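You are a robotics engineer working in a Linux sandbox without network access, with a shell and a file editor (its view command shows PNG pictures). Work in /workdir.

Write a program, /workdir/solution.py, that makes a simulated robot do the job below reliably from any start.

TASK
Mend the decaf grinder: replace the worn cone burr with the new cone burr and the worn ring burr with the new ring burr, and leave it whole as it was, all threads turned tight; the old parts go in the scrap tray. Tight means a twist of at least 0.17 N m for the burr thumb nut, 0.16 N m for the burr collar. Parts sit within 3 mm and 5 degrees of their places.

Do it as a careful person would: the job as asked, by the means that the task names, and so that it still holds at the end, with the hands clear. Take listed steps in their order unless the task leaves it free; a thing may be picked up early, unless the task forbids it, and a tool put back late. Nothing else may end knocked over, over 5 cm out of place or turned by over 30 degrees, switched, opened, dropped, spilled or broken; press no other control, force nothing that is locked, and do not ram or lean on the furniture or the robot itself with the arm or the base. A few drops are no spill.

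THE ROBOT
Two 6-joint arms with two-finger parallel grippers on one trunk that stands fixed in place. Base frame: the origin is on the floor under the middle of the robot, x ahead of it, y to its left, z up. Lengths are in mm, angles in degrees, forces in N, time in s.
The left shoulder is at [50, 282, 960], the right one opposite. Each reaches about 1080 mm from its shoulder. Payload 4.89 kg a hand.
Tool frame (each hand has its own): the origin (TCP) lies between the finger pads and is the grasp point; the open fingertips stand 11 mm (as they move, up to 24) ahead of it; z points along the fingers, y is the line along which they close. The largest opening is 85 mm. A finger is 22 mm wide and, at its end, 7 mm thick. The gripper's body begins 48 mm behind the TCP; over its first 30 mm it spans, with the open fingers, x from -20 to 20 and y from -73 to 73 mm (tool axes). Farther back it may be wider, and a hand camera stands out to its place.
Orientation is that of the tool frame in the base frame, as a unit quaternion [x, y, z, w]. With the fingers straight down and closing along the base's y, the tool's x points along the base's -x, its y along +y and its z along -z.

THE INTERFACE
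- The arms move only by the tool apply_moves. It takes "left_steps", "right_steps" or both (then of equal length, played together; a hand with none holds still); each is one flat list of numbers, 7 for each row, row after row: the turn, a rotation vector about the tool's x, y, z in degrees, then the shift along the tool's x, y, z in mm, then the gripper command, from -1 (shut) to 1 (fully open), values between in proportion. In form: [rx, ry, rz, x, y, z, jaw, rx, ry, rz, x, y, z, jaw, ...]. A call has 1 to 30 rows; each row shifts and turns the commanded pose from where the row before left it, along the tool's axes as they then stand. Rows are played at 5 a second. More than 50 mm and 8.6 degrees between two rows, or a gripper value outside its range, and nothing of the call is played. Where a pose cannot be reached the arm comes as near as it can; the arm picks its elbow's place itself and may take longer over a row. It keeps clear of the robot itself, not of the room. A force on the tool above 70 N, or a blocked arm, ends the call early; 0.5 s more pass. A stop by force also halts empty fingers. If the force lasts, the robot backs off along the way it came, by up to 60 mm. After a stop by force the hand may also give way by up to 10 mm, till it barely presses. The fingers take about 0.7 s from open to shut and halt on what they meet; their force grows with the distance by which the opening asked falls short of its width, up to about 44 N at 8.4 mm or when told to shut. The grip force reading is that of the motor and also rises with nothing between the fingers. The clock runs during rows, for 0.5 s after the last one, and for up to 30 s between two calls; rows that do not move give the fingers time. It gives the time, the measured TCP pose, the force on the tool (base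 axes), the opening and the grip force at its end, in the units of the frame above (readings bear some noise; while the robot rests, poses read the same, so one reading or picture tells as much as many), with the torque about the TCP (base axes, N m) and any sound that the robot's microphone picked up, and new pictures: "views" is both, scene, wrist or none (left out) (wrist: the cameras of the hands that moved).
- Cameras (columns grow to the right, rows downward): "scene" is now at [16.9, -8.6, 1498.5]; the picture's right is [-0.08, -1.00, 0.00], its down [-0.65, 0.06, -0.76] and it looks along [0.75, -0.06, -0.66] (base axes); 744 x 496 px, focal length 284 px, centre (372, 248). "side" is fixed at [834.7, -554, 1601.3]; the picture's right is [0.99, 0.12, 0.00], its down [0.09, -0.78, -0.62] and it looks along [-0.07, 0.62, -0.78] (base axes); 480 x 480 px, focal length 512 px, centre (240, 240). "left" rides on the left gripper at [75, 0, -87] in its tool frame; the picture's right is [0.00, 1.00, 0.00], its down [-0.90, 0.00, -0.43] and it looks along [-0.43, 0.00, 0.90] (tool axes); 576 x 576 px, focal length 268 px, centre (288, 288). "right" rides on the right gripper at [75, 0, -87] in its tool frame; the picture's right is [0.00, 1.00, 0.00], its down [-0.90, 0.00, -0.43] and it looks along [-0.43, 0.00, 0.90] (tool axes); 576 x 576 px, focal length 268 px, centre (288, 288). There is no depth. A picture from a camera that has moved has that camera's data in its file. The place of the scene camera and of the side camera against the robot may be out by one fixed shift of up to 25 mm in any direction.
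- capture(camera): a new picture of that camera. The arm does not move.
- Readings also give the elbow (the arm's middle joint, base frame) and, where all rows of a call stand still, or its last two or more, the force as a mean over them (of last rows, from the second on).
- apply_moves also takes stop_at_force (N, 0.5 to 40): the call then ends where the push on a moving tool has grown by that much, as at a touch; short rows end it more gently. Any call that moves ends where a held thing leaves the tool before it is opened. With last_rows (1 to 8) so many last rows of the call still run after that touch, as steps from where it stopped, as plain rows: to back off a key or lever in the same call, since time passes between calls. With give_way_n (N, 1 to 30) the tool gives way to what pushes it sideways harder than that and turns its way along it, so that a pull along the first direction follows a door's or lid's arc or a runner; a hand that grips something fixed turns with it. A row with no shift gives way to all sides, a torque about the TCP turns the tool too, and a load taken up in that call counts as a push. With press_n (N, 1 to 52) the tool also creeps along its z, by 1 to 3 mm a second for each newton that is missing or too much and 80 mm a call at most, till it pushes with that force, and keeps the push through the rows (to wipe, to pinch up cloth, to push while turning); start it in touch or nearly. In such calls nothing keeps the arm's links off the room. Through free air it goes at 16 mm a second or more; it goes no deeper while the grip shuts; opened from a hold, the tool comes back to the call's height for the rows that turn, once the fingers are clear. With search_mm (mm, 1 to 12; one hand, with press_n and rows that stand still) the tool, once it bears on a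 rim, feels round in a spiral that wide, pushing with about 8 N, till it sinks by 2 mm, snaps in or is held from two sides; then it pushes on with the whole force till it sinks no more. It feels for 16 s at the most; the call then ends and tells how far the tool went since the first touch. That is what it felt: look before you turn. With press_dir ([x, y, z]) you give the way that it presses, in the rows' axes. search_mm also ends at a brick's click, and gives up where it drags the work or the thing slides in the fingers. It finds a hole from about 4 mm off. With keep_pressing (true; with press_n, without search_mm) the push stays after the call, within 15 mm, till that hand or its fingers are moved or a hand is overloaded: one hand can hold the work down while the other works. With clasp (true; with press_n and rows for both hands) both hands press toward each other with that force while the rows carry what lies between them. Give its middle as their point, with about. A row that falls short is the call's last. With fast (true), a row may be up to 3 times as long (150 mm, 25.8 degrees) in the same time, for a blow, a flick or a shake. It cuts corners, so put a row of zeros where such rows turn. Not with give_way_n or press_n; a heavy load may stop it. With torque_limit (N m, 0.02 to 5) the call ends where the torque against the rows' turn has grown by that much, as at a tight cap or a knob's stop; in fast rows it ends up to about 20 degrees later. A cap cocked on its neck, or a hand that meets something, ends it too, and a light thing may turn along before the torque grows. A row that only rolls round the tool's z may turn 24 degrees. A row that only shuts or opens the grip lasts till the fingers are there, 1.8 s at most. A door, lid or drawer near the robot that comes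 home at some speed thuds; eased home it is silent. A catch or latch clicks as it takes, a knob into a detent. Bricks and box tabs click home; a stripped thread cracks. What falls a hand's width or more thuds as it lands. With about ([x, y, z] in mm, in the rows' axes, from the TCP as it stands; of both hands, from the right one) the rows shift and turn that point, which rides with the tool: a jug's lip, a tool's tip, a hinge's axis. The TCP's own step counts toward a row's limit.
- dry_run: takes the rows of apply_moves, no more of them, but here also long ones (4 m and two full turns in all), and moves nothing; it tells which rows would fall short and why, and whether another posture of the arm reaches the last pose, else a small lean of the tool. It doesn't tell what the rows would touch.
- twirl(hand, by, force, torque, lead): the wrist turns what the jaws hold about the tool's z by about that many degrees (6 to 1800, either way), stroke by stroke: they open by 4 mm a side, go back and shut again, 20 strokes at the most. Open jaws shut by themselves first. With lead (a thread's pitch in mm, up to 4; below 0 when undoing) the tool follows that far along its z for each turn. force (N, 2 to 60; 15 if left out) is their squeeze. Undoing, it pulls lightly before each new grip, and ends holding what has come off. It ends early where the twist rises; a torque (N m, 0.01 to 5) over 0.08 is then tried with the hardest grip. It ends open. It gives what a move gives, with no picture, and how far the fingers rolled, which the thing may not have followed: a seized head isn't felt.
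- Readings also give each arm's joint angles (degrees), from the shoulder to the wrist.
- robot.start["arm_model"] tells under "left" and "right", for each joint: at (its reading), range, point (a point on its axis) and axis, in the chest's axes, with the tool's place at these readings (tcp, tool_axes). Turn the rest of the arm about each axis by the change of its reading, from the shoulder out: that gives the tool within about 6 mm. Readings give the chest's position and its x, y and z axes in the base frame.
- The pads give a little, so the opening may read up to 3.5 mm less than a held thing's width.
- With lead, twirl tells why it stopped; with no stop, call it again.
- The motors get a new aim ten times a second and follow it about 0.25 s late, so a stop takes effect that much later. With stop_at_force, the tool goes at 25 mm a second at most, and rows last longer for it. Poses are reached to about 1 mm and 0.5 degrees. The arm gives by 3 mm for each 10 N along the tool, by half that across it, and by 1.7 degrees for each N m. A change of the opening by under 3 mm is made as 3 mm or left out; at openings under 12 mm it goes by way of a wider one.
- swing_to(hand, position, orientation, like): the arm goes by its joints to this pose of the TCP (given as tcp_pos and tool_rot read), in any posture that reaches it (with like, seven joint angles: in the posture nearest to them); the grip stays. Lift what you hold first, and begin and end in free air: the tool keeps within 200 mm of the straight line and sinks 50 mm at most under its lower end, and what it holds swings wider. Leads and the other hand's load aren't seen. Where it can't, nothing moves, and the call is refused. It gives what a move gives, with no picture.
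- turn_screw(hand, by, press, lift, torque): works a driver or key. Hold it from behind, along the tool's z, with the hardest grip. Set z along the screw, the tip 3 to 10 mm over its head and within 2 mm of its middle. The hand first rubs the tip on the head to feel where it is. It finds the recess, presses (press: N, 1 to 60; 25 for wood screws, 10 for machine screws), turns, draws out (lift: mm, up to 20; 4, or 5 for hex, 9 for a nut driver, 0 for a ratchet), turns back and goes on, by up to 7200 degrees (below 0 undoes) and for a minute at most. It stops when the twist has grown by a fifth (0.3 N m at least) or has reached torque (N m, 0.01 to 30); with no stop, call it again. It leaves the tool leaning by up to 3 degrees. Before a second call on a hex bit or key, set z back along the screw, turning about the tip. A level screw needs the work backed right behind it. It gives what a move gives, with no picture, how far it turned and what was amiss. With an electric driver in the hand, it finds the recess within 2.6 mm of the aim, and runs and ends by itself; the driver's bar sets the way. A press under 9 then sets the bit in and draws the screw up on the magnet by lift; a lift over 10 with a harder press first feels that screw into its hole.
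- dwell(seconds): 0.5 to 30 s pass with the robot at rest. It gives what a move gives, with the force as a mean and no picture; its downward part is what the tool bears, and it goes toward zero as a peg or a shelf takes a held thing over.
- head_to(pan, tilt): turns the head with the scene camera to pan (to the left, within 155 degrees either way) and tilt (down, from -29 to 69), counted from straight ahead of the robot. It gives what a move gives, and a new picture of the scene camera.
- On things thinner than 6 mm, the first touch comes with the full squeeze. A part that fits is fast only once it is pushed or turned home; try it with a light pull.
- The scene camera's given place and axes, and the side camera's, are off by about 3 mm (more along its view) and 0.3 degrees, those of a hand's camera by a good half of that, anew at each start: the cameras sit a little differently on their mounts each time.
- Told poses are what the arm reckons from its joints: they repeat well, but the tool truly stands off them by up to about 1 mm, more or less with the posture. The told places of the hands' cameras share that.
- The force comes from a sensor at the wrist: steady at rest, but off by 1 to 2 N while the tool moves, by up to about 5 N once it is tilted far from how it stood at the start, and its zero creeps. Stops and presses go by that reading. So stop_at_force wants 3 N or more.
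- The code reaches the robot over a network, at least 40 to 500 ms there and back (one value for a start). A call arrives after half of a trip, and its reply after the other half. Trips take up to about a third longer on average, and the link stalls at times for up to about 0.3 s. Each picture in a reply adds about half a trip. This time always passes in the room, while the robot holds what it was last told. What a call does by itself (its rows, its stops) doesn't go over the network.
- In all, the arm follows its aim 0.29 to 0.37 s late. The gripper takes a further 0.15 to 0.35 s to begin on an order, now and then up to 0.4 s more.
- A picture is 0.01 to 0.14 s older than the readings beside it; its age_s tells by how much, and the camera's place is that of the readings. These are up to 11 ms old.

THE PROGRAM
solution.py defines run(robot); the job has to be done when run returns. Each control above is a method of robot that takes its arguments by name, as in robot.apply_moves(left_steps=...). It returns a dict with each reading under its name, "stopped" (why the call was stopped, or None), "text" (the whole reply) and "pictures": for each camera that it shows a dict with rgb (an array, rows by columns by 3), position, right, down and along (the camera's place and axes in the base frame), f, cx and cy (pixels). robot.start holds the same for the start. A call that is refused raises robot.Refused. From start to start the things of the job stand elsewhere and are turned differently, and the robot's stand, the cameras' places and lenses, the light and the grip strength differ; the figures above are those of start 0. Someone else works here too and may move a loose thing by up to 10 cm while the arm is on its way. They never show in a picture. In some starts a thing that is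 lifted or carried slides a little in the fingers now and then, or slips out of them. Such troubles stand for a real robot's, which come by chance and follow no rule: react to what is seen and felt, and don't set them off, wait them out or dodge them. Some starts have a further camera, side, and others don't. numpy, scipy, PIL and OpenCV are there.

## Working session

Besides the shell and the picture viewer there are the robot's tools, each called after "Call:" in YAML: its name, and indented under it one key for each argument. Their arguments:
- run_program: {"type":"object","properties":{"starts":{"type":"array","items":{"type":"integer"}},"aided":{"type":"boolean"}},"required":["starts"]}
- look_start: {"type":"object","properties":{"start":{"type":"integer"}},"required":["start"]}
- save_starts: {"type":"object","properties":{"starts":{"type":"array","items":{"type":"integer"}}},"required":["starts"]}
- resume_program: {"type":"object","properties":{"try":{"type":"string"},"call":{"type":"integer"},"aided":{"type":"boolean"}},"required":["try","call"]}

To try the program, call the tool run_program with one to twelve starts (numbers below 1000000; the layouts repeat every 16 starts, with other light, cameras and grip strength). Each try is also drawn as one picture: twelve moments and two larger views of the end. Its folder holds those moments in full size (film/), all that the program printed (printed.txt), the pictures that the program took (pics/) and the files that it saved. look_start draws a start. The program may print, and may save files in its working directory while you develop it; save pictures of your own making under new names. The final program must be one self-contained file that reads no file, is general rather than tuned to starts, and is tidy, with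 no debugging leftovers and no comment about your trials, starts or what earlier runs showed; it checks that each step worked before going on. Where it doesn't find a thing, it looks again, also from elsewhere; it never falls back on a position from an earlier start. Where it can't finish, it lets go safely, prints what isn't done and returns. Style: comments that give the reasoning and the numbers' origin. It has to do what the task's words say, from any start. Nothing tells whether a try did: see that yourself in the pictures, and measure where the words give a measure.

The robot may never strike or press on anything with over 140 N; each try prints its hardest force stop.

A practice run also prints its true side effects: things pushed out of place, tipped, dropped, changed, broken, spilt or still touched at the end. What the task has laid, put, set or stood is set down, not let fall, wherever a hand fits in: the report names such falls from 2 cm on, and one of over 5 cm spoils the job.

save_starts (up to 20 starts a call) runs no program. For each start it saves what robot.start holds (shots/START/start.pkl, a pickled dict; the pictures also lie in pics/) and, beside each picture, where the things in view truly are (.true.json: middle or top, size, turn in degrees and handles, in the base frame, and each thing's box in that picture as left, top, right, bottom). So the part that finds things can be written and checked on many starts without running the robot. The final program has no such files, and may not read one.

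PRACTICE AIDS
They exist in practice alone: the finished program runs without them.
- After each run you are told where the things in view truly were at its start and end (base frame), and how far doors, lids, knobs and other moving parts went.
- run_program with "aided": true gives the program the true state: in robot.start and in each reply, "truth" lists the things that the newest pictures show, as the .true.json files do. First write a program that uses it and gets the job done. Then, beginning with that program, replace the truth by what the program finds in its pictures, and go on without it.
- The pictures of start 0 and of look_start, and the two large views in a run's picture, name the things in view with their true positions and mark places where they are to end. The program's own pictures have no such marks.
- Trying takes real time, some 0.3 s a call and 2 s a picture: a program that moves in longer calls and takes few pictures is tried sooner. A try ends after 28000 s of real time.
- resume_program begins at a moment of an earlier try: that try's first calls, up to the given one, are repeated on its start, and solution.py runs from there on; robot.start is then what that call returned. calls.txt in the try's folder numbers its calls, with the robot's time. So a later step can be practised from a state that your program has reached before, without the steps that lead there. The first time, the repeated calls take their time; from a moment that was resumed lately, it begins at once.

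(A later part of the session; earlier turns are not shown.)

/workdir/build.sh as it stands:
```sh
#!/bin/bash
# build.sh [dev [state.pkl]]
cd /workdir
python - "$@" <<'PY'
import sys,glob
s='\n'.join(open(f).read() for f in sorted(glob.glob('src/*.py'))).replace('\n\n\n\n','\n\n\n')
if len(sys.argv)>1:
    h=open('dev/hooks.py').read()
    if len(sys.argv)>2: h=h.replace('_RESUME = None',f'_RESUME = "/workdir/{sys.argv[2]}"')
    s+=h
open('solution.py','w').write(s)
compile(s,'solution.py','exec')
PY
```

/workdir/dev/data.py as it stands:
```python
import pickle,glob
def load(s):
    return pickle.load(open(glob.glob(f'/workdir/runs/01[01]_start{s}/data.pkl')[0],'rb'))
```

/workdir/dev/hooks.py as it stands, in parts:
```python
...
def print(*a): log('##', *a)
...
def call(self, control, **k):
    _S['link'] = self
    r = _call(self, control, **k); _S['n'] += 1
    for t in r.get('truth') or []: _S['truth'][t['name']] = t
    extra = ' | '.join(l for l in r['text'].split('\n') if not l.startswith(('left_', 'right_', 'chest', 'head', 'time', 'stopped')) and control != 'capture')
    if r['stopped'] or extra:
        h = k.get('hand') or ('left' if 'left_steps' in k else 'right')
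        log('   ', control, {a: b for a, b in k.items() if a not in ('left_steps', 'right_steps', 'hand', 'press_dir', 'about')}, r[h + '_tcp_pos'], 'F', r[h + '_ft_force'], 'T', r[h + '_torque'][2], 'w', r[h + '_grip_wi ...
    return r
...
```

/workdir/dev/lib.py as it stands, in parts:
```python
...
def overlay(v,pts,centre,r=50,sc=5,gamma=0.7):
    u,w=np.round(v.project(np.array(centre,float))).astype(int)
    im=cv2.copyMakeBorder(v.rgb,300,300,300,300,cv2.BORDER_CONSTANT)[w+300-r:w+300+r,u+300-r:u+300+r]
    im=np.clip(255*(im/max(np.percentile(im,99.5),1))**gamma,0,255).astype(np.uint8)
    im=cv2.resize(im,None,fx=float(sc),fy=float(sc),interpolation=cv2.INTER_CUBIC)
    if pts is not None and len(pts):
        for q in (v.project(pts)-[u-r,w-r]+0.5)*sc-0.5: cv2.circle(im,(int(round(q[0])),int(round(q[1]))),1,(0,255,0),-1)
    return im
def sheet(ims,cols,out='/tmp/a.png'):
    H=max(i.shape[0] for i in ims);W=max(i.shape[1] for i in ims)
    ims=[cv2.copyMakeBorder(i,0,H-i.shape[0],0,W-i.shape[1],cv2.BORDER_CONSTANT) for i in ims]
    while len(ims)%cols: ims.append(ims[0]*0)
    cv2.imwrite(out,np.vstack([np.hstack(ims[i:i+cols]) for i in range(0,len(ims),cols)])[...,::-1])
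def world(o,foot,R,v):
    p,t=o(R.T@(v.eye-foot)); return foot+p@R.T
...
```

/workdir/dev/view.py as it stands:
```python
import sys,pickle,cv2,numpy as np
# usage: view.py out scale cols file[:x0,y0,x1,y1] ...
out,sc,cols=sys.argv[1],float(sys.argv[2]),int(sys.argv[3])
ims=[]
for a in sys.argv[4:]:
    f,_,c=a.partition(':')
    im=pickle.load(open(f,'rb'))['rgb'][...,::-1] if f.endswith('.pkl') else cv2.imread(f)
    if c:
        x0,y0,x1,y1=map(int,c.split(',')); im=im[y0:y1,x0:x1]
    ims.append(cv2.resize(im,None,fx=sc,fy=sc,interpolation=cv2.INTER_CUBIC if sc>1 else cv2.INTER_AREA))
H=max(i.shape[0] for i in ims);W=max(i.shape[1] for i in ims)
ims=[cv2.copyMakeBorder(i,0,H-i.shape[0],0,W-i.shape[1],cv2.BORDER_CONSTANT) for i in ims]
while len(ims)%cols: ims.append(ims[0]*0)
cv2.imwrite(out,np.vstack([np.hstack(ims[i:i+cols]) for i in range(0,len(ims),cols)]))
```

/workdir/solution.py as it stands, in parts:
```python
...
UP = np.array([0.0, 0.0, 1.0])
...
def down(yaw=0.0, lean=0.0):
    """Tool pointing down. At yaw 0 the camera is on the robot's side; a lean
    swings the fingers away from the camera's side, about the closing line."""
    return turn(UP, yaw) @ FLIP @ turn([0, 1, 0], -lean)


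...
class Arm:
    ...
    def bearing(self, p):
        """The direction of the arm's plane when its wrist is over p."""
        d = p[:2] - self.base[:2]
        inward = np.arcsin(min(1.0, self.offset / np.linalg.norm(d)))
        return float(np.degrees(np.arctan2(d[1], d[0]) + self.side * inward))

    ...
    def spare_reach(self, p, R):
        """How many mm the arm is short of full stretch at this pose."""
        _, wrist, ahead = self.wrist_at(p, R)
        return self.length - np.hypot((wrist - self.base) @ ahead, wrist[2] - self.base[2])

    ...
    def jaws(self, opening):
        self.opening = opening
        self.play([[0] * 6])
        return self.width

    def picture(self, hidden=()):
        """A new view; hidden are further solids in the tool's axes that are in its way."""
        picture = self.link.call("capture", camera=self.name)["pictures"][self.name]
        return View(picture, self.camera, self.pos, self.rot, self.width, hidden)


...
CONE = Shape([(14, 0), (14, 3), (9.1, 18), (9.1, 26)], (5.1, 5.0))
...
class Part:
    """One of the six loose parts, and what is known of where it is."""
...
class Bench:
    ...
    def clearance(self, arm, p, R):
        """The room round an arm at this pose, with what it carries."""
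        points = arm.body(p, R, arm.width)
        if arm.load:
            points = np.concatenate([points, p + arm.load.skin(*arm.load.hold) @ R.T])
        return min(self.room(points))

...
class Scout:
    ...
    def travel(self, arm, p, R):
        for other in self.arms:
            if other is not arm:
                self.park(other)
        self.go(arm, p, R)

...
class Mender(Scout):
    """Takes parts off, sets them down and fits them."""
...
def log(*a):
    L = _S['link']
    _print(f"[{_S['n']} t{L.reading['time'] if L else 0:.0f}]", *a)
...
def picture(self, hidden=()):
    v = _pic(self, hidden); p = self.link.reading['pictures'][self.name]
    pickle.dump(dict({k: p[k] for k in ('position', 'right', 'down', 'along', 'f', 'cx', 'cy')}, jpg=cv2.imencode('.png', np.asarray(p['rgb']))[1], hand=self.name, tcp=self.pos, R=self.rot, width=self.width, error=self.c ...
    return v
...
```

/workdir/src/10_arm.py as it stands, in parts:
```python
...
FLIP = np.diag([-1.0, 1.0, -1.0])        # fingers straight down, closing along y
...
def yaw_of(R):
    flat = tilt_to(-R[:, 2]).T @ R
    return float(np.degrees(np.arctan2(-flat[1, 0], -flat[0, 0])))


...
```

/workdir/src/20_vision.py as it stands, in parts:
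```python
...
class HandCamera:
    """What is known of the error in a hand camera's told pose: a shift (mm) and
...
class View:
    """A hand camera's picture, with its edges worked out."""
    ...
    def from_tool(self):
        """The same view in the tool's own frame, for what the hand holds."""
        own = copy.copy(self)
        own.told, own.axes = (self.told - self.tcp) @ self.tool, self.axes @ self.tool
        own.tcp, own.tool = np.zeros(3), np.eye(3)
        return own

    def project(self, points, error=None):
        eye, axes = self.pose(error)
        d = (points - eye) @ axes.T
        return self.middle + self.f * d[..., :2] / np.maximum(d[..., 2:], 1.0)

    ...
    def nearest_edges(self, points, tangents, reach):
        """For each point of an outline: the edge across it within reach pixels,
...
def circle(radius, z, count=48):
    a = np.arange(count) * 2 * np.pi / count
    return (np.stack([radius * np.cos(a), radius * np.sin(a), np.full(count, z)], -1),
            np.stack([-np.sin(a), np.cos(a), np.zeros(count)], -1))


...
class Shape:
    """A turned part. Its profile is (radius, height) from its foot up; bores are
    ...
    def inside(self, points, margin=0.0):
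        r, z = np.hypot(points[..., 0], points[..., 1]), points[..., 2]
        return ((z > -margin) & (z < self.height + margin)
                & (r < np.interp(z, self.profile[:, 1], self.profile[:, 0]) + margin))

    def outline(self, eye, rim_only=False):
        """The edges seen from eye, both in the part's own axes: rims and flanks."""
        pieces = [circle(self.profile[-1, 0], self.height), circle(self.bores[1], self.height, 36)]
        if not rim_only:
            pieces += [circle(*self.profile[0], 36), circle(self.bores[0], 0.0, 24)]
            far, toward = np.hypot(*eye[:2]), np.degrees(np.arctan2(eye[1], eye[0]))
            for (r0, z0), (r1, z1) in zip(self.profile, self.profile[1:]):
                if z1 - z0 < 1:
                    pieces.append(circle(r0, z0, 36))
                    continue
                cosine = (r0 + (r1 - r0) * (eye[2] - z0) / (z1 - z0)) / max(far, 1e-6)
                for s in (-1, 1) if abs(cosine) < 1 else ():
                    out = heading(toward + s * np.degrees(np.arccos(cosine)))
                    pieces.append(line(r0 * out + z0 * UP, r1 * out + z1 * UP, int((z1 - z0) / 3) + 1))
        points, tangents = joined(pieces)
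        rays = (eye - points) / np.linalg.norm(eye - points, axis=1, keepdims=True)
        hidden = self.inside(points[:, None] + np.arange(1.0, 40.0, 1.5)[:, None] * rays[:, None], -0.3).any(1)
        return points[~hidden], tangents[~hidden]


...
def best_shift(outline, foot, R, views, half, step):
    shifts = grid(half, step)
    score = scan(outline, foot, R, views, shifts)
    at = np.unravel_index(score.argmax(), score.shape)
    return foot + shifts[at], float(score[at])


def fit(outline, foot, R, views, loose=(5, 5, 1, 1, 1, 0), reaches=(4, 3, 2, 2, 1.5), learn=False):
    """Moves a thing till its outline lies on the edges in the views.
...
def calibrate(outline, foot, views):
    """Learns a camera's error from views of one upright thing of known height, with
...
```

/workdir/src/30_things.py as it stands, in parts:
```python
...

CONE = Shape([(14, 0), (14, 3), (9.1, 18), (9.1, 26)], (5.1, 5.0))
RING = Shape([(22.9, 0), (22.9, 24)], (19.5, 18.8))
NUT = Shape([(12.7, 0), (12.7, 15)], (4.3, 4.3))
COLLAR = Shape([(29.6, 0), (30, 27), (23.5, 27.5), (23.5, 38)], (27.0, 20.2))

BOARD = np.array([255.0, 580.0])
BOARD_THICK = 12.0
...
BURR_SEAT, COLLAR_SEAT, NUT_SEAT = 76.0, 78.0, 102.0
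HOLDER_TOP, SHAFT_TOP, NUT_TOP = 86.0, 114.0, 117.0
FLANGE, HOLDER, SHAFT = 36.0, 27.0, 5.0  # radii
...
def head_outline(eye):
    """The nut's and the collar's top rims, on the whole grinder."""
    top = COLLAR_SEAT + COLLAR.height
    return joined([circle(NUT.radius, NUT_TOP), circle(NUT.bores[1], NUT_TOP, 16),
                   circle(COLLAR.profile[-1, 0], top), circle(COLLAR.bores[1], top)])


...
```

```bash
cd /workdir; sed -i "s/'time', 'stopped'))/'time', 'stopped', 'left j', 'right j'))/" dev/hooks.py; grep -v "|  | [a-z]* joints allow[^|]*$" runs/012_start0/printed.txt | sed 's/| *[a-z]* joints allow[^|]*//' | cut -c1-210 | head -90
```

```text
[10 t17] find_grinder [843.5 -60.7 770.3] 0.91
[14 t26] find_grinder [844.  -63.9 775.9] 0.87
[17 t36]     apply_moves {'stop_at_force': 4} [844.5, -64.1, 912.7] F [0.1, 0.3, 2.1] T 0.01 w 0.0 | stopped in row 17 (right hand): the force on the tool changed by as mu 
[27 t55] calibrate [844.6 -63.1 873.5] 0.94 [-1.5 -0.2 -2.2]
[38 t78] calibrate [843.9 -62.2 873.5] 0.88 [-0.2  0.7  1.4]
[51 t102] measure_yaw -52.4 board [830.6 -34.4 771.5] 0.5 tray [ 795.3 -240.7  771.5] 0.5 worker right
[58 t127] best_shift inspect [0. 0. 0.] 0.73
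[58 t127] find_tabs 129.0 x3.2
[58 t127] inspect new ring burr near [782.7 110.1 771.5] True [781.9 110.9 784.2] tilt 0 true [783.0, 110.0, 784.0] y129.0 t0
[64 t140] best_shift inspect [0. 0. 0.] 0.69
[64 t140] best_shift inspect [0. 0. 0.] 0.24
[64 t140] best_shift inspect [0. 0. 0.] 0.25
[64 t140] inspect new cone burr near [714.1  12.6 771.5] True [712.7  13.3 785.6] tilt 0 true [714.0, 13.0, 785.0] y-160.0 t0
[64 t140] ## done: find the grinder and the new burrs
[64 t140] ===== deliver collar board
[67 t148] best_shift check_grinder [0.8 0.5 0. ] 0.98
[73 t159] measure_yaw -52.6 board [830.6 -34.4 771.5] 0.5 tray [ 795.3 -240.7  771.5] 0.5 worker right
[73 t159] plan collar -> board by right [ 0.   0.  29.1] pivot 0.0
[82 t243]     twirl {'by': -1800, 'lead': -2.0, 'force': 25} [844.9, -62.4, 884.8] F [0.2, -0.2, 1.0] T -0.01 w 73.9 |  | fingers rolled: -870.0 | strokes: 6
[84 t244] gauge collar 6.42 q 0.72 true [845.0, -63.0, 874.0] y98.0 t0
[87 t280]     twirl {'by': -1800, 'lead': -2.0, 'force': 25} [844.5, -62.6, 891.7] F [0.1, -0.3, 0.8] T -0.01 w 60.1 | it has come off its thread and is still held | fingers rolled: -360.0 | strokes: 3
[89 t284] pick collar w 60.1 [ 0.5 -0.  28.7] pivot -0.0
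[93 t292] is_bare [ 911.9 -193.7  771.5] True
[96 t295] check_hold collar crept 1.9 [ 1.3  0.1 30.5] pivot 0.6 mid [ 911.  -193.1  804.5] true [913.0, -193.0, 804.0] y-67.0 t1
[99 t298] check_hold collar crept 0.4 [ 1.   0.3 30.4] pivot 0.7 mid [ 912.3 -193.8  806.2] true [914.0, -194.0, 806.0] y-67.0 t1
[100 t301]     apply_moves {'stop_at_force': 4} [913.9, -194.1, 802.7] F [1.2, 0.6, 2.2] T 0.0 w 60.1 | stopped in row 10 (right hand): the force on the tool changed by as mu 
[100 t301] lower collar True at [ 911.9 -193.7  771.5] off [ 0.7 -0.2  0.8]
[102 t305] ## done: take the collar off
[102 t305] ===== deliver worn ring burr tray
[107 t310] best_shift check_grinder [-0.8  0.   0. ] 0.97
[107 t310] plan worn ring burr -> tray by right [ 0.   0.  33.9] pivot 0.0
[112 t320] pick worn ring burr w 45.5 [ 0.6 -0.  33.9] pivot -0.3
[116 t326] best_turn tray [1.5 0.8 0. ] 0.5 0.98
[119 t329] check_hold worn ring burr crept 0.9 [ 0.6  0.6 34.6] pivot 0.7 mid [ 804.6 -236.5  818. ] true [805.0, -237.0, 819.0] y-37.0 t0
[121 t335]     apply_moves {'stop_at_force': 4} [805.8, -236.3, 809.8] F [0.9, -0.3, 1.4] T 0.02 w 45.5 | stopped in row 19 (right hand): the force on the tool changed by as mu 
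[121 t335] lower worn ring burr True at [ 804.7 -235.9  775.5] off [ 0.2  0.  -0.3]
[123 t338] ## done: put the worn ring burr in the tray
[123 t338] ===== deliver nut board
[127 t343] best_shift check_grinder [-1.  0.  0.] 0.98
[133 t354] measure_yaw -52.6 board [830.6 -34.4 771.5] 0.5 tray [ 796.8 -240.   771.5] 0.5 worker right
[133 t354] plan nut -> board by right [ 0.   0.  27.1] pivot 0.0
[137 t426]     twirl {'by': -1800, 'lead': -1.25, 'force': 25} [844.4, -62.7, 903.1] F [0.1, -0.4, 1.5] T 0.01 w 37.3 |  | fingers rolled: -691.0 | strokes: 6
[139 t428] gauge nut 3.26 q 0.51 true [845.0, -63.0, 884.0] y-87.0 t0
[141 t495]     twirl {'by': -1800, 'lead': -1.25, 'force': 25} [844.8, -62.6, 906.0] F [0.8, -0.3, 0.8] T 0.0 w 36.0 |  | fingers rolled: -720.0 | strokes: 5
[143 t496] gauge nut 5.61 q 0.61 true [845.0, -63.0, 886.0] y-87.0 t0
[150 t569]     twirl {'by': -1800, 'lead': -1.25, 'force': 25} [844.7, -62.7, 910.1] F [0.7, -0.8, 0.4] T 0.0 w 36.0 |  | fingers rolled: -720.0 | strokes: 5
[152 t570] gauge nut 7.98 q 0.67 true [845.0, -63.0, 889.0] y-88.0 t0
[154 t590]     twirl {'by': -1800, 'lead': -1.25, 'force': 25} [845.1, -62.6, 913.6] F [0.9, 0.2, 1.1] T -0.01 w 24.1 | it has come off its thread and is still held | fingers rolled: -180.0 | strokes: 2
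[156 t593] pick nut w 24.1 [-1.1 -0.  27. ] pivot 0.0
[160 t600] is_bare [782.   29.2 771.5] True
[163 t605] check_hold nut crept 10.0 [-6.7  0.1 35.3] pivot 3.0 mid [786.9  26.5 785.7] true [782.0, 29.0, 794.0] y-103.0 t0
[167 t613] check_hold nut crept 2.5 [-8.4  0.1 37.2] pivot 4.4 mid [ 914.2 -281.5  792.2] true [907.0, -282.0, 802.0] y-73.0 t3
[170 t617] check_hold nut crept 0.4 [-8.1  0.1 37.2] pivot 4.4 mid [ 912.1 -281.8  794.3] true [906.0, -282.0, 805.0] y-72.0 t4
[172 t622] lower nut False at [ 912.7 -281.7  771.5] off [ 0.4  0.1 15. ]
[176 t630] check_hold nut crept 0.3 [-8.3  0.2 37.3] pivot 4.4 mid [781.9  28.3 794. ] true [776.0, 31.0, 804.0] y-102.0 t4
[179 t637] lower nut False at [782.   29.2 771.5] off [-0.   0.3 15.1]
[183 t643] check_hold nut crept 0.6 [-8.9 -0.1 37.2] pivot 4.4 mid [740.4 196.1 793.9] true [742.0, 203.0, 804.0] y-177.0 t4
[185 t648] lower nut False at [740.5 196.8 771.5] off [ 0.1  0.3 15.1]
[189 t655] check_hold nut crept 0.2 [-8.6 -0.1 37.2] pivot 4.4 mid [ 727.4 -123.3  793.5] true [721.0, -125.0, 804.0] y-57.0 t4
[191 t661] lower nut False at [ 727.3 -123.3  771.5] off [-0.4 -0.2 15.1]
[195 t669] check_hold nut crept 0.8 [-9.4 -0.1 37.2] pivot 4.5 mid [ 903.3 -128.9  793.4] true [907.0, -135.0, 804.0] y47.0 t5
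[198 t675] lower nut False at [ 903.4 -129.7  771.5] off [-0.1  0.5 15.7]
[198 t675] ## trying again: the nut would not go down on to its place
[202 t683] is_bare [725.6  68.7 771.5] True
[205 t686] check_hold nut crept 0.5 [-8.9 -0.2 37.2] pivot 4.5 mid [725.1  68.7 794. ] true [719.0, 65.0, 804.0] y-42.0 t4
[207 t692] lower nut False at [725.6  68.7 771.5] off [-0.1 -0.4 14.7]
[207 t692] ## while setting down: the nut can't be set down as it is held
[207 t692] ## while setting down: the nut can't be set down as it is held
[208 t694]     apply_moves {'stop_at_force': 4} [720.4, 65.2, 799.9] F [-0.1, -0.2, 1.9] T 0.03 w 24.1 | stopped in row 11 (right hand): the force on the tool changed by as mu 
[218 t709] best_shift inspect [0. 0. 0.] 0.79
[218 t709] inspect nut near [725.4  68.2 769.6] True [717.9  64.6 779.1] tilt 0 true [719.0, 64.0, 779.0] y-43.0 t0
[218 t709] plan nut -> board by left [ 0.   0.  27.1] pivot 0.0
[223 t720] best_shift pick [ 0.6 -1.2  0. ] 0.82
[228 t727] pick nut w 24.8 [-0.3 -0.  27.5] pivot -0.0
[231 t731] is_bare [877.5  86.  771.5] True
[234 t735] check_hold nut crept 10.9 [-7.5 -0.  35.7] pivot 3.7 mid [884.2  84.5 785.7] true [878.0, 86.0, 794.0] y-5.0 t0
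[238 t739] check_hold nut crept 0.3 [-7.7 -0.2 35.7] pivot 3.7 mid [877.3  85.8 794.4] true [871.0, 88.0, 804.0] y-5.0 t4
[240 t744] lower nut False at [877.5  86.  771.5] off [ 0.3 -0.5 14.3]
[244 t749] check_hold nut crept 0.2 [-7.6 -0.2 35.7] pivot 3.8 mid [836.6 189.7 794.1] true [830.0, 192.0, 803.0] y-5.0 t4
[246 t754] lower nut False at [836.6 189.7 771.5] off [-0.6  0.5 15.3]
[250 t760] check_hold nut crept 0.1 [-7.7 -0.1 35.7] pivot 3.8 mid [726.1  68.7 794.4] true [720.0, 72.0, 803.0] y-20.0 t4
[252 t765] lower nut False at [725.6  68.7 771.5] off [-0.2  0.5 15. ]
[256 t770] check_hold nut crept 0.7 [-7.5 -0.1 35. ] pivot 6.7 mid [742.9 -27.2 795.1] true [737.0, -26.0, 803.0] y-5.0 t4
[259 t776] lower nut False at [742.5 -27.1 771.5] off [ 0.7  0.2 15.8]
[263 t782] check_hold nut crept 2.0 [-8.2  0.  36.9] pivot 2.6 mid [725.3 131.  792.1] true [723.0, 138.0, 803.0] y-65.0 t6
[267 t787] check_hold nut crept 0.2 [-8.4  0.  36.9] pivot 2.6 mid [724.7 132.2 794.4] true [723.0, 139.0, 804.0] y-65.0 t3
[269 t792] lower nut False at [725.1 132.7 771.5] off [-0.4 -0.1 15.2]
[269 t792] ## trying again: the nut would not go down on to its place
[272 t798] is_bare [908.9 158.3 771.5] True
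[275 t802] check_hold nut crept 0.2 [-8.5  0.2 36.9] pivot 2.6 mid [908.7 158.9 793.6] true [901.0, 161.0, 804.0] y-5.0 t3
```

```bash
cd /workdir/dev; cat >> lib.py <<'EOF'
def V(run,n,hide=True):
    p=pickle.load(open(glob.glob(f'/workdir/runs/{run}*/v{n}.pkl')[0],'rb')); p['rgb']=cv2.imdecode(p['jpg'],1)
    cam=HandCamera(); cam.error=p['error']; v=View(p,cam,p['tcp'],p['R'],p['width'],p['hidden'] if hide else ()); v.raw=p
    return v
EOF
cat > t11.py <<'EOF'
from lib import *
ims=[]
for n,sh,f in ((163,NUT,(-1.1,0,27)),(234,NUT,(-.3,0,27.5)),(96,COLLAR,(.5,0,28.7)),(119,RING,(.6,0,33.9))):
    v=V('012_start0',n).from_tool(); f=np.array(f,float); R=FLIP
    r=40 if sh is NUT else 88
    c=f+R[:,2]*sh.height/2
    ims.append(cv2.resize(overlay(v,None,c,r,5),(440,440))); ims.append(cv2.resize(overlay(v,world(sh.outline,f,R,v),c,r,440/(2*r)),(440,440)))
sheet(ims,4)
EOF
python t11.py
```

```text
(no output)
```

View /tmp/a.png

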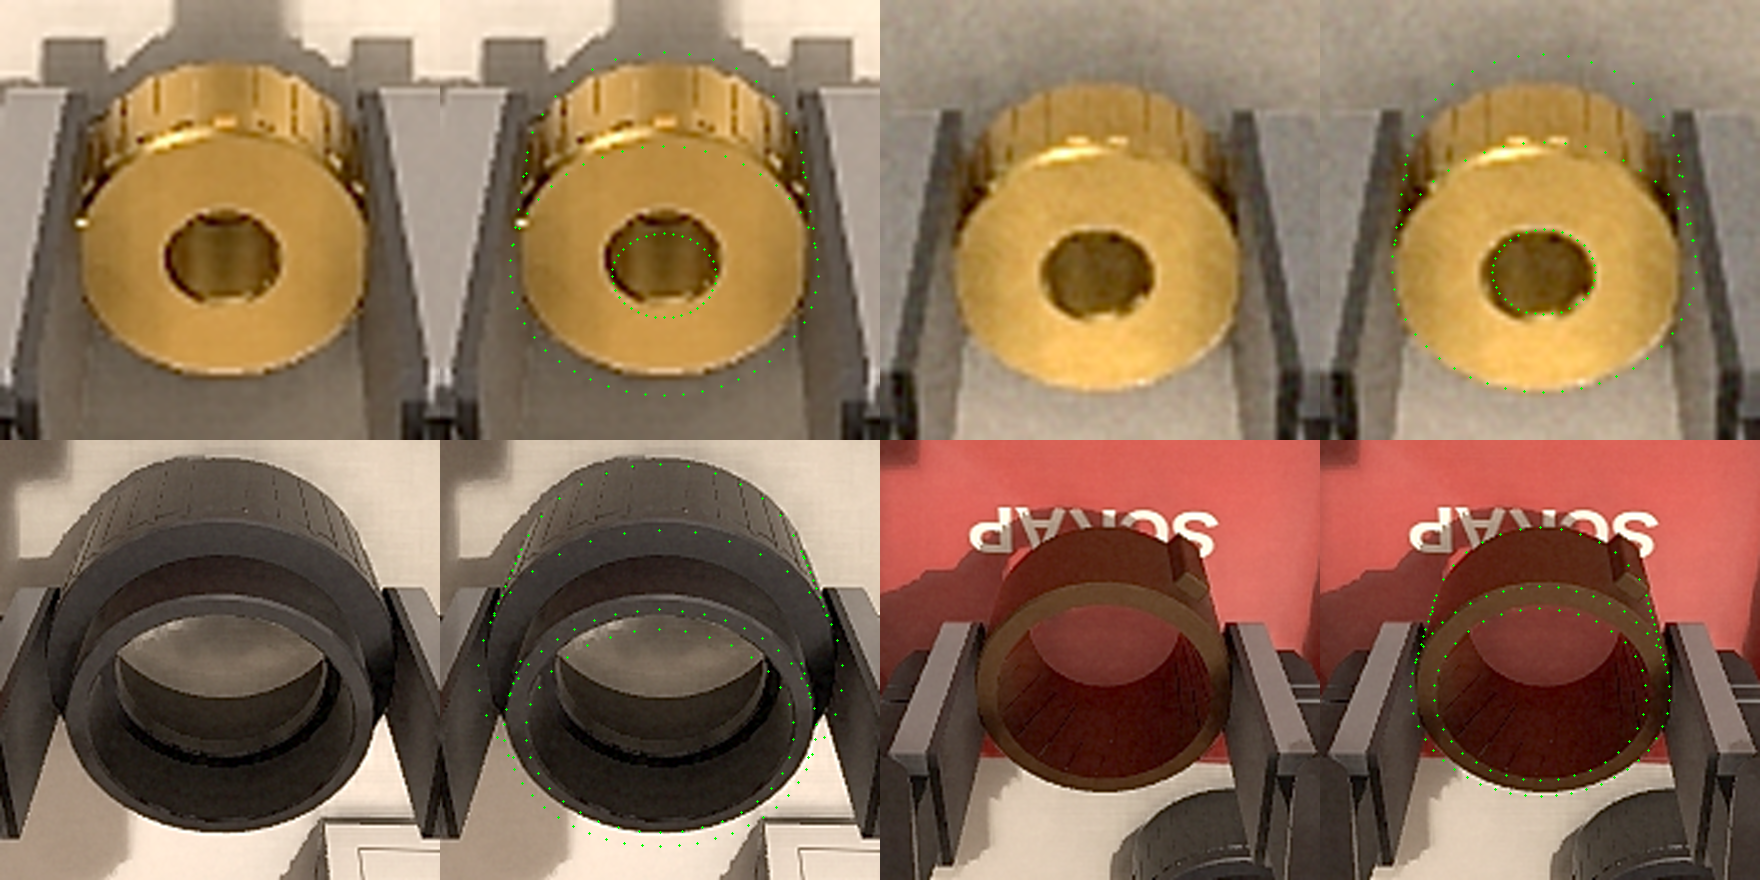

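```bash
cd /workdir; for d in runs/010_start* runs/012*; do echo $d $(stat -c '%w %y' $d | cut -c12-19,47-55) $(tail -1 $d/calls.txt | cut -c1-60); done; python dev/view.py /tmp/a.png 0.7 4 runs/006_start0/s[1-4].pkl; ls runs/012_start0/state*
```

```text
runs/010_start0 22:27:12 22:28:30 51 90.0 s apply_moves
runs/010_start1 22:26:53 22:28:16 51 97.6 s apply_moves
runs/010_start2 22:26:52 22:28:10 51 88.6 s apply_moves
runs/010_start3 22:27:11 22:28:34 51 97.7 s apply_moves
runs/010_start4 22:27:11 22:28:38 51 104.5 s apply_moves
runs/010_start5 22:27:12 22:28:30 51 89.6 s apply_moves
runs/010_start6 22:26:53 22:28:26 51 109.5 s apply_moves
runs/010_start7 22:26:52 22:28:22 51 105.1 s apply_moves
runs/012_start0 23:06:30 23:30:26 475 1172.7 s apply_moves
runs/012_start0/state102.pkl
runs/012_start0/state123.pkl
runs/012_start0/state64.pkl
```

View /tmp/a.png

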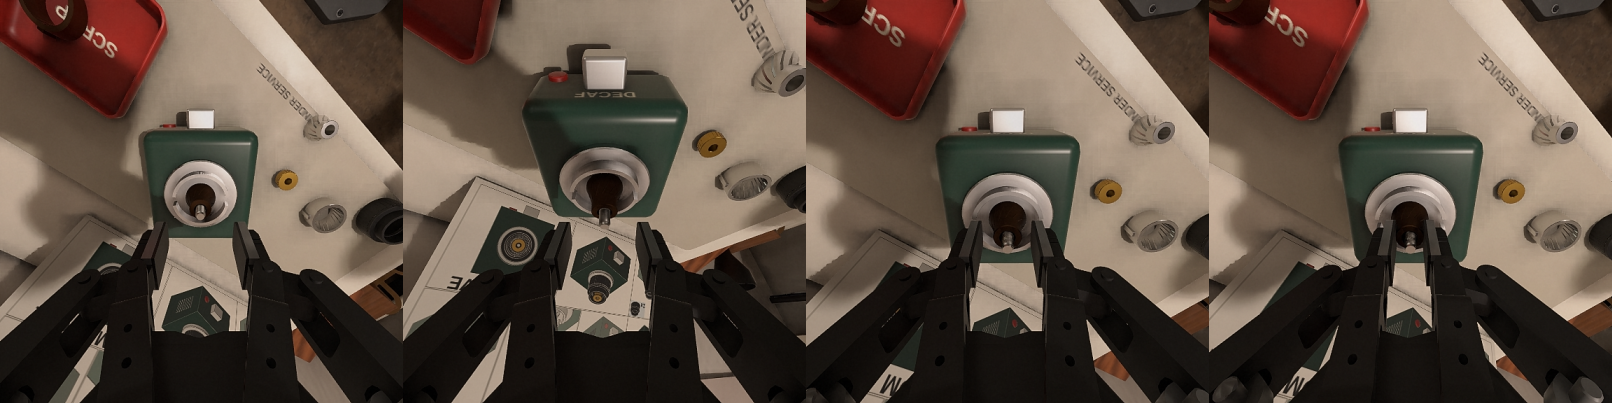

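```bash
cd /workdir; ./build.sh dev; cat >> solution.py <<'EOF'
def run(robot):
    st=pickle.load(open('/workdir/runs/012_start0/state123.pkl','rb'))
    P=[Part('collar',COLLAR,0,60,(1,)),Part('nut',NUT,0,25,(1,)),Part('ring',RING,0,46,(1,)),Part('cone',CONE,0,18,(1,))]
    for p,f in zip(P,((912.3,-193.7),(717.9,64.6),(781.9,110.9),(712.7,13.3))): p.foot=np.array([*f,771.5])
    m=Mender(robot,P); m.bench.__dict__.update(st['bench'])
    for arm,(e,o,pk) in zip(m.arms,st['arms']): arm.camera.error=e
    a=m.worker=m.arms[1]; m.arms[0].parked=True; a.jaws(85)
    for p in P:
        b=a.bearing(p.foot)
        for yaw,lean,aside,far in ((0,0,75,30),(90,0,30,30),(-90,0,0,25),(0,0,0,25),(0,20,0,20),(0,35,-10,25),(-45,35,-10,25),(-90,35,-10,25),(45,35,-10,25),(0,45,-20,30)):
            R=down(b+yaw,lean)
            for more in (0,10,20,30,45,60):
                q=p.middle+p.shape.height/2*UP-R@[aside,0,far+more]
                if a.spare_reach(q,R)>3 and m.bench.clearance(a,q,R)>10:
                    try: m.travel(a,q,R); a.picture(); log(p.name,yaw,lean,more)
                    except Setback as e: log(e)
                    break
EOF
```

```text
(no output)
```

Call:
resume_program:
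  try: "012_start0"
  call: 218

```text
start 0: the program ran to its end; ended at 901 s after 126 calls; force stops 0; side effects: none; picture: runs/013_start0/film.png
truly, at the start (base frame, mm): grinder motor unit middle [838.0, -68.0, 829.0], turned -52.0 degrees; new cone burr middle [714.0, 13.0, 785.0], turned -160.0 degrees; new ring burr middle [783.0, 110.0, 784.0], turned 129.0 degrees; burr thumb nut middle [845.0, -63.0, 881.0], turned -52.0 degrees; burr collar middle [845.0, -63.0, 869.0], turned -52.0 degrees; worn ring burr middle [845.0, -63.0, 860.0], turned -52.0 degrees; burr scrap top [797.0, -240.0, 776.0], turned -89.0 degrees; scrap tray middle [797.0, -240.0, 784.0], turned -89.0 degrees
truly, at the end (base frame, mm): grinder motor unit middle [838.0, -68.0, 829.0], turned -52.0 degrees; new cone burr middle [714.0, 13.0, 785.0], turned -160.0 degrees; new ring burr middle [783.0, 110.0, 784.0], turned 129.0 degrees; burr thumb nut middle [719.0, 64.0, 779.0], turned -43.0 degrees; burr collar middle [913.0, -194.0, 791.0], turned -68.0 degrees; worn cone burr middle [845.0, -63.0, 861.0], turned -52.0 degrees; worn ring burr middle [805.0, -236.0, 788.0], turned -37.0 degrees; burr scrap top [797.0, -240.0, 776.0], turned -89.0 degrees; grinder service board middle [830.0, -35.0, 766.0], turned -89.0 degrees; scrap tray middle [797.0, -240.0, 784.0], turned -89.0 degrees; burr change leaflet middle [1076.0, 51.0, 903.0], turned -90.0 degrees
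[5 t715] collar 90 0 0
[7 t722] collar -90 0 10
[9 t725] collar 0 0 0
[12 t728] collar 0 20 0
[15 t731] collar 0 35 30
[17 t734] collar -45 35 45
[20 t740] collar 45 35 0
[24 t747] nut 0 0 0
[28 t753] nut 90 0 0
[32 t761] nut -90 0 10
[36 t767] nut 0 0 10
[40 t771] nut 0 20 20
[44 t775] nut 0 35 30
[48 t781] nut -45 35 10
[52 t786] nut -90 35 20
[56 t795] nut 45 35 0
[60 t801] nut 0 45 30
[64 t808] ring 90 0 0
[68 t817] ring -90 0 0
[72 t823] ring 0 0 0
[76 t827] ring 0 20 0
[80 t831] ring 0 35 0
[84 t836] ring -45 35 0
[87 t842] ring 45 35 45
[90 t847] ring 0 45 0
[93 t850] cone 0 0 20
[96 t855] cone 90 0 0
[100 t864] cone -90 0 0
[104 t870] cone 0 0 0
[108 t874] cone 0 20 0
[112 t878] cone 0 35 0
[116 t883] cone -45 35 0
[120 t888] cone -90 35 0
[123 t896] cone 45 35 30
[126 t900] cone 0 45 0
```

```bash
cd /workdir/dev; cat > t12.py <<'EOF'
from lib import *
S={'collar':(COLLAR,(912.3,-193.7),(5,7,9,12,15,17,20)),'nut':(NUT,(717.9,64.6),(24,28,32,36,40,44,48,52,56,60)),'ring':(RING,(781.9,110.9),(64,68,72,76,80,84,87,90)),'cone':(CONE,(712.7,13.3),(93,96,100,104,108,112,116,120,123,126))}
D={}
for k,(sh,f,ns) in S.items():
    vs=[V('013',n) for n in ns]
    for v in vs: v.camera=vs[0].camera
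    p,R,m=fit(sh.outline,np.array([*f,771.5]),np.eye(3),vs,(2,2,0,0,0,0)); print(k,p,m); D[k]=(sh,p,vs)
if __name__=='__main__':
  ims=[]
  for k,idx in (('collar',(3,6)),('nut',(6,8)),('ring',(4,7)),('cone',(5,9))):
    sh,p,vs=D[k]
    for i in idx:
        v=vs[i]; c=p+sh.height/2*UP; r=int(v.f*(max(sh.radius,sh.height/2)*1.45)/np.linalg.norm(c-v.eye))
        ims.append(overlay(v,world(sh.outline,p,np.eye(3),v),c,r,440/(2*r)))
  sheet(ims,4)
EOF
python t12.py
```

```text
collar [ 912.63 -193.73  771.5 ] 0.6878966852611405
nut [718.04  64.64 771.5 ] 0.6597505808649268
ring [782.33 110.87 771.5 ] 0.5658376960302463
cone [713.16  13.34 771.5 ] 0.5899585393661336
```

View /tmp/a.png

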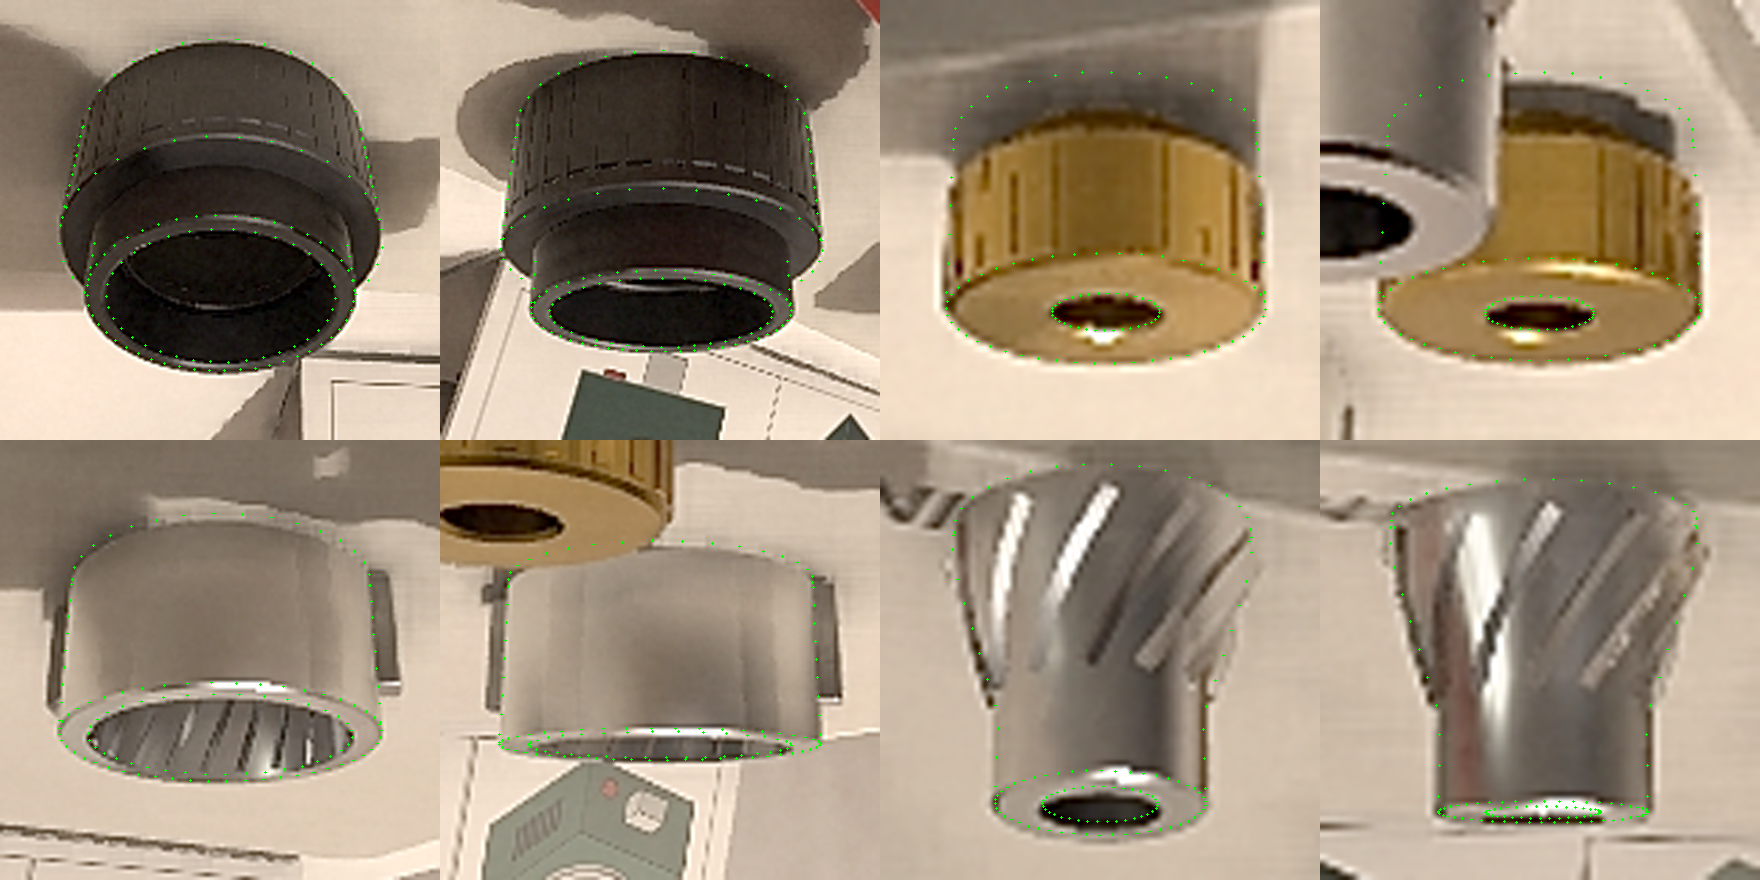

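```bash
cd /workdir/dev; cat > t13.py <<'EOF'
from t12 import *
def rim(sh,p,vs,r,z,fixz=False):
    x=np.array([r,z],float)
    for reach in (3,2,1.5,1.5):
        A,b=[],[]
        for v in vs:
            pts,t=circle(*x,72); eye=v.eye-p
            rays=(eye-pts)/np.linalg.norm(eye-pts,axis=1,keepdims=True)
            ok=~sh.inside(pts[:,None]+np.arange(1.5,40,1.)[:,None]*rays[:,None],-0.7).any(1)
            pts,t=pts[ok],t[ok]
            if not len(pts): continue
            e,n,w=v.nearest_edges(p+pts,t,reach)
            m=lambda q:((e-v.project(p+q))*n).sum(1)
            m0=m(pts); rad=pts*[1,1,0]/x[0]
            J=np.stack([(m0-m(pts+0.01*rad))/.01,(m0-m(pts+0.01*UP))/.01],1)
            w=np.sqrt(w/(1+(2.5*m0/reach)**2)); A.append(J*w[:,None]); b.append(m0*w)
        A,b=np.vstack(A),np.concatenate(b); x+=np.linalg.lstsq(A,b,rcond=None)[0]
    return f"({x[0]:.2f},{x[1]:.2f}) n{(A**2).sum(1).astype(bool).sum()} rms {np.sqrt((b**2).sum()/max((A**2).sum(1).astype(bool).sum(),1)):.2f}"
N2=Shape([(8,0),(8,4),(12.3,4.1),(12.3,15)],(4.3,4.4))
for k,sh,rs in (('collar',COLLAR,[(29.6,0),(30,23),(29.5,27),(23.3,27.3),(23.5,38),(20.2,38)]),('nut',N2,[(8,0),(12.3,4),(12.1,15.3),(4.4,15.3)]),('ring',RING,[(22.9,0),(22.9,24),(18.8,24)]),('cone',CONE,[(14,0),(9.1,26.3),(5.1,26.3)])):
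    _,p,vs=D[k]
    if k=='nut': p=fit(sh.outline,p,np.eye(3),vs,(2,2,0,0,0,0))[0]; print(p)
    print(k,*[rim(sh,p,vs,*r) for r in rs],sep='\n   ')
EOF
python t13.py
```

```text
collar [ 912.63 -193.73  771.5 ] 0.6878966852611405
nut [718.04  64.64 771.5 ] 0.6597505808649268
ring [782.33 110.87 771.5 ] 0.5658376960302463
cone [713.16  13.34 771.5 ] 0.5899585393661336
collar
   (29.74,0.82) n199 rms 0.30
   (30.11,22.96) n210 rms 0.39
   (29.73,26.61) n351 rms 0.37
   (23.77,26.77) n204 rms 0.35
   (23.81,38.26) n484 rms 0.33
   (20.47,38.34) n454 rms 0.36
[718.32  64.73 771.5 ]
nut
   (8.67,0.92) n108 rms 0.37
   (12.77,4.98) n373 rms 0.36
   (12.05,15.44) n653 rms 0.34
   (4.45,15.12) n671 rms 0.37
ring
   (22.86,1.13) n223 rms 0.35
   (22.71,24.44) n557 rms 0.36
   (18.86,24.62) n496 rms 0.33
cone
   (14.44,0.40) n382 rms 0.38
   (9.08,26.50) n663 rms 0.37
   (5.32,26.65) n671 rms 0.33
```

```bash
cd /workdir; python - <<'EOF'
p='src/30_things.py'; s=open(p).read()
a=s.index("CONE = Shape"); b=s.index("BOARD = np")
s=s[:a]+'''CONE = Shape([(14.3, 0), (14.3, 3), (9.1, 18), (9.1, 26)], (5.3, 5.3))
RING = Shape([(22.8, 0), (22.8, 24)], (15.0, 18.85))
NUT = Shape([(8.7, 0), (8.7, 4.4), (12.75, 4.5), (12.6, 13.5), (12.05, 15)], (4.45, 4.45))
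COLLAR = Shape([(29.7, 0), (29.8, 26.2), (23.8, 26.3), (23.8, 38)], (27.0, 20.5))

'''+s[b:]
s=s.replace("circle(NUT.radius, NUT_TOP)","circle(NUT.profile[-1, 0], NUT_TOP)")
open(p,'w').write(s)
p='src/20_vision.py'; s=open(p).read()
s=s.replace("pieces.append(circle(r0, z0, 36))","pieces.append(circle(*max((r0, z0), (r1, z1)), 36))")
open(p,'w').write(s)
EOF
cd dev; ls ../runs/012_start0/v[0-9].pkl ../runs/012_start0/v[0-9][0-9].pkl | sed 's/.*v//;s/.pkl//' | sort -n | tr '\n' ' '; cat > t14.py <<'EOF'
from lib import *
ns=sorted(int(f.split('/v')[-1][:-4]) for f in glob.glob('../runs/012_start0/v*.pkl'))
cam=HandCamera()
def W(n,hide=True):
    v=V('012_start0',n,hide); v.camera=cam; return v
g=[W(n) for n in ns if 28<n<=38]; print(len(g))
f,m=calibrate(nut_outline,np.array([844,-63,873.5]),g); print(f,m,cam.error)
foot=f-102*UP
def flange(parts):
    def o(eye):
        points, tangents = circle(FLANGE, BURR_SEAT, 72)
        rays = points[:, None] + np.linspace(0.01, 0.4, 40)[:, None] * (eye - points)[:, None]
        seen = np.ones(len(points), bool)
        for sh,z in parts: seen &= ~sh.inside(rays - z * UP, 1.0).any(1)
        return points[seen], tangents[seen]
    return o
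for n in ns:
    if 64<n<74 or 102<n<108 or 123<n<134:
        o=flange([(COLLAR,78)] if n<80 else [(RING,76),(NUT,102)] if n<110 else [(NUT,102)])
        v=W(n); p,q=best_shift(o,foot,np.eye(3),[v],5,.25); print(n,round(yaw_of(v.tool)),p-foot,fit(o,p,np.eye(3),[v],(3,3,0,0,0,0))[0]-foot,q)
for n,sh,h in ((163,NUT,(-1.1,0,27)),(96,COLLAR,(.5,0,28.7)),(119,RING,(.6,0,33.9))):
    v=W(n,False).from_tool()
    for loose in ((3,.3,3,0,5,0),(3,.3,3,0,.1,0),(3,.3,.01,0,.1,0),(.01,.3,3,0,.1,0)):
        p,R,m=fit(sh.outline,np.array(h,float),FLIP,[v],loose,(6,5,4,3,2,1.5,1.5)); print(n,p,np.degrees(np.arctan2(R[0,2],-R[2,2])).round(1),round(m,2))
EOF
python t14.py
```

```text
6 9 12 14 21 23 25 27 32 34 36 38 43 45 49 51 54 56 58 60 62 64 67 69 71 73 84 93 96 99 4
[843.9  -62.16 873.58] 0.9016394040713364 [-2.66  0.75  4.89 -0.01  0.11 -0.  ]
67 15 [3.   1.25 0.  ] [ 3.16  0.78 -0.  ] 0.9430987238883972
69 -74 [ 1.5 -3.5  0. ] [ 1.37 -3.76 -0.  ] 0.9493264555931091
71 16 [3.5 1.  0. ] [ 3.64  0.51 -0.  ] 0.9510164260864258
73 106 [0.25 2.5  0.  ] [-0.78  2.66 -0.  ] 0.8770634531974792
107 16 [ 2.25 -0.25  0.  ] [ 2.98 -0.71 -0.  ] 0.7610270380973816
127 16 [ 2.25 -0.25  0.  ] [ 3.06 -0.41 -0.  ] 0.7707574367523193
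129 -75 [ 1.5  -2.75  0.  ] [ 1.79 -3.52 -0.  ] 0.6828342080116272
131 16 [2.75 0.5  0.  ] [ 3.67  0.39 -0.  ] 0.7836407423019409
133 106 [1.   0.75 0.  ] [ 0.39  0.33 -0.  ] 0.772642970085144
163 [-1.48  0.02 30.19] 0.0 0.86
163 [-1.47  0.01 30.18] -0.0 0.86
163 [ 1.19 -0.06 27.  ] -0.0 0.73
163 [-1.1   0.01 29.72] -0.0 0.84
96 [-0.44  0.17 31.06] 0.7 0.48
96 [-0.15  0.11 31.09] 0.0 0.46
96 [ 1.59 -0.34 28.7 ] 0.0 0.31
96 [ 0.5  -0.04 30.4 ] -0.0 0.48
119 [-1.23  0.62 37.67] 0.3 0.83
119 [-1.03  0.64 37.55] 0.0 0.82
119 [ 0.77  0.64 33.9 ] 0.0 0.35
119 [ 0.6   0.51 35.61] -0.1 0.41
```

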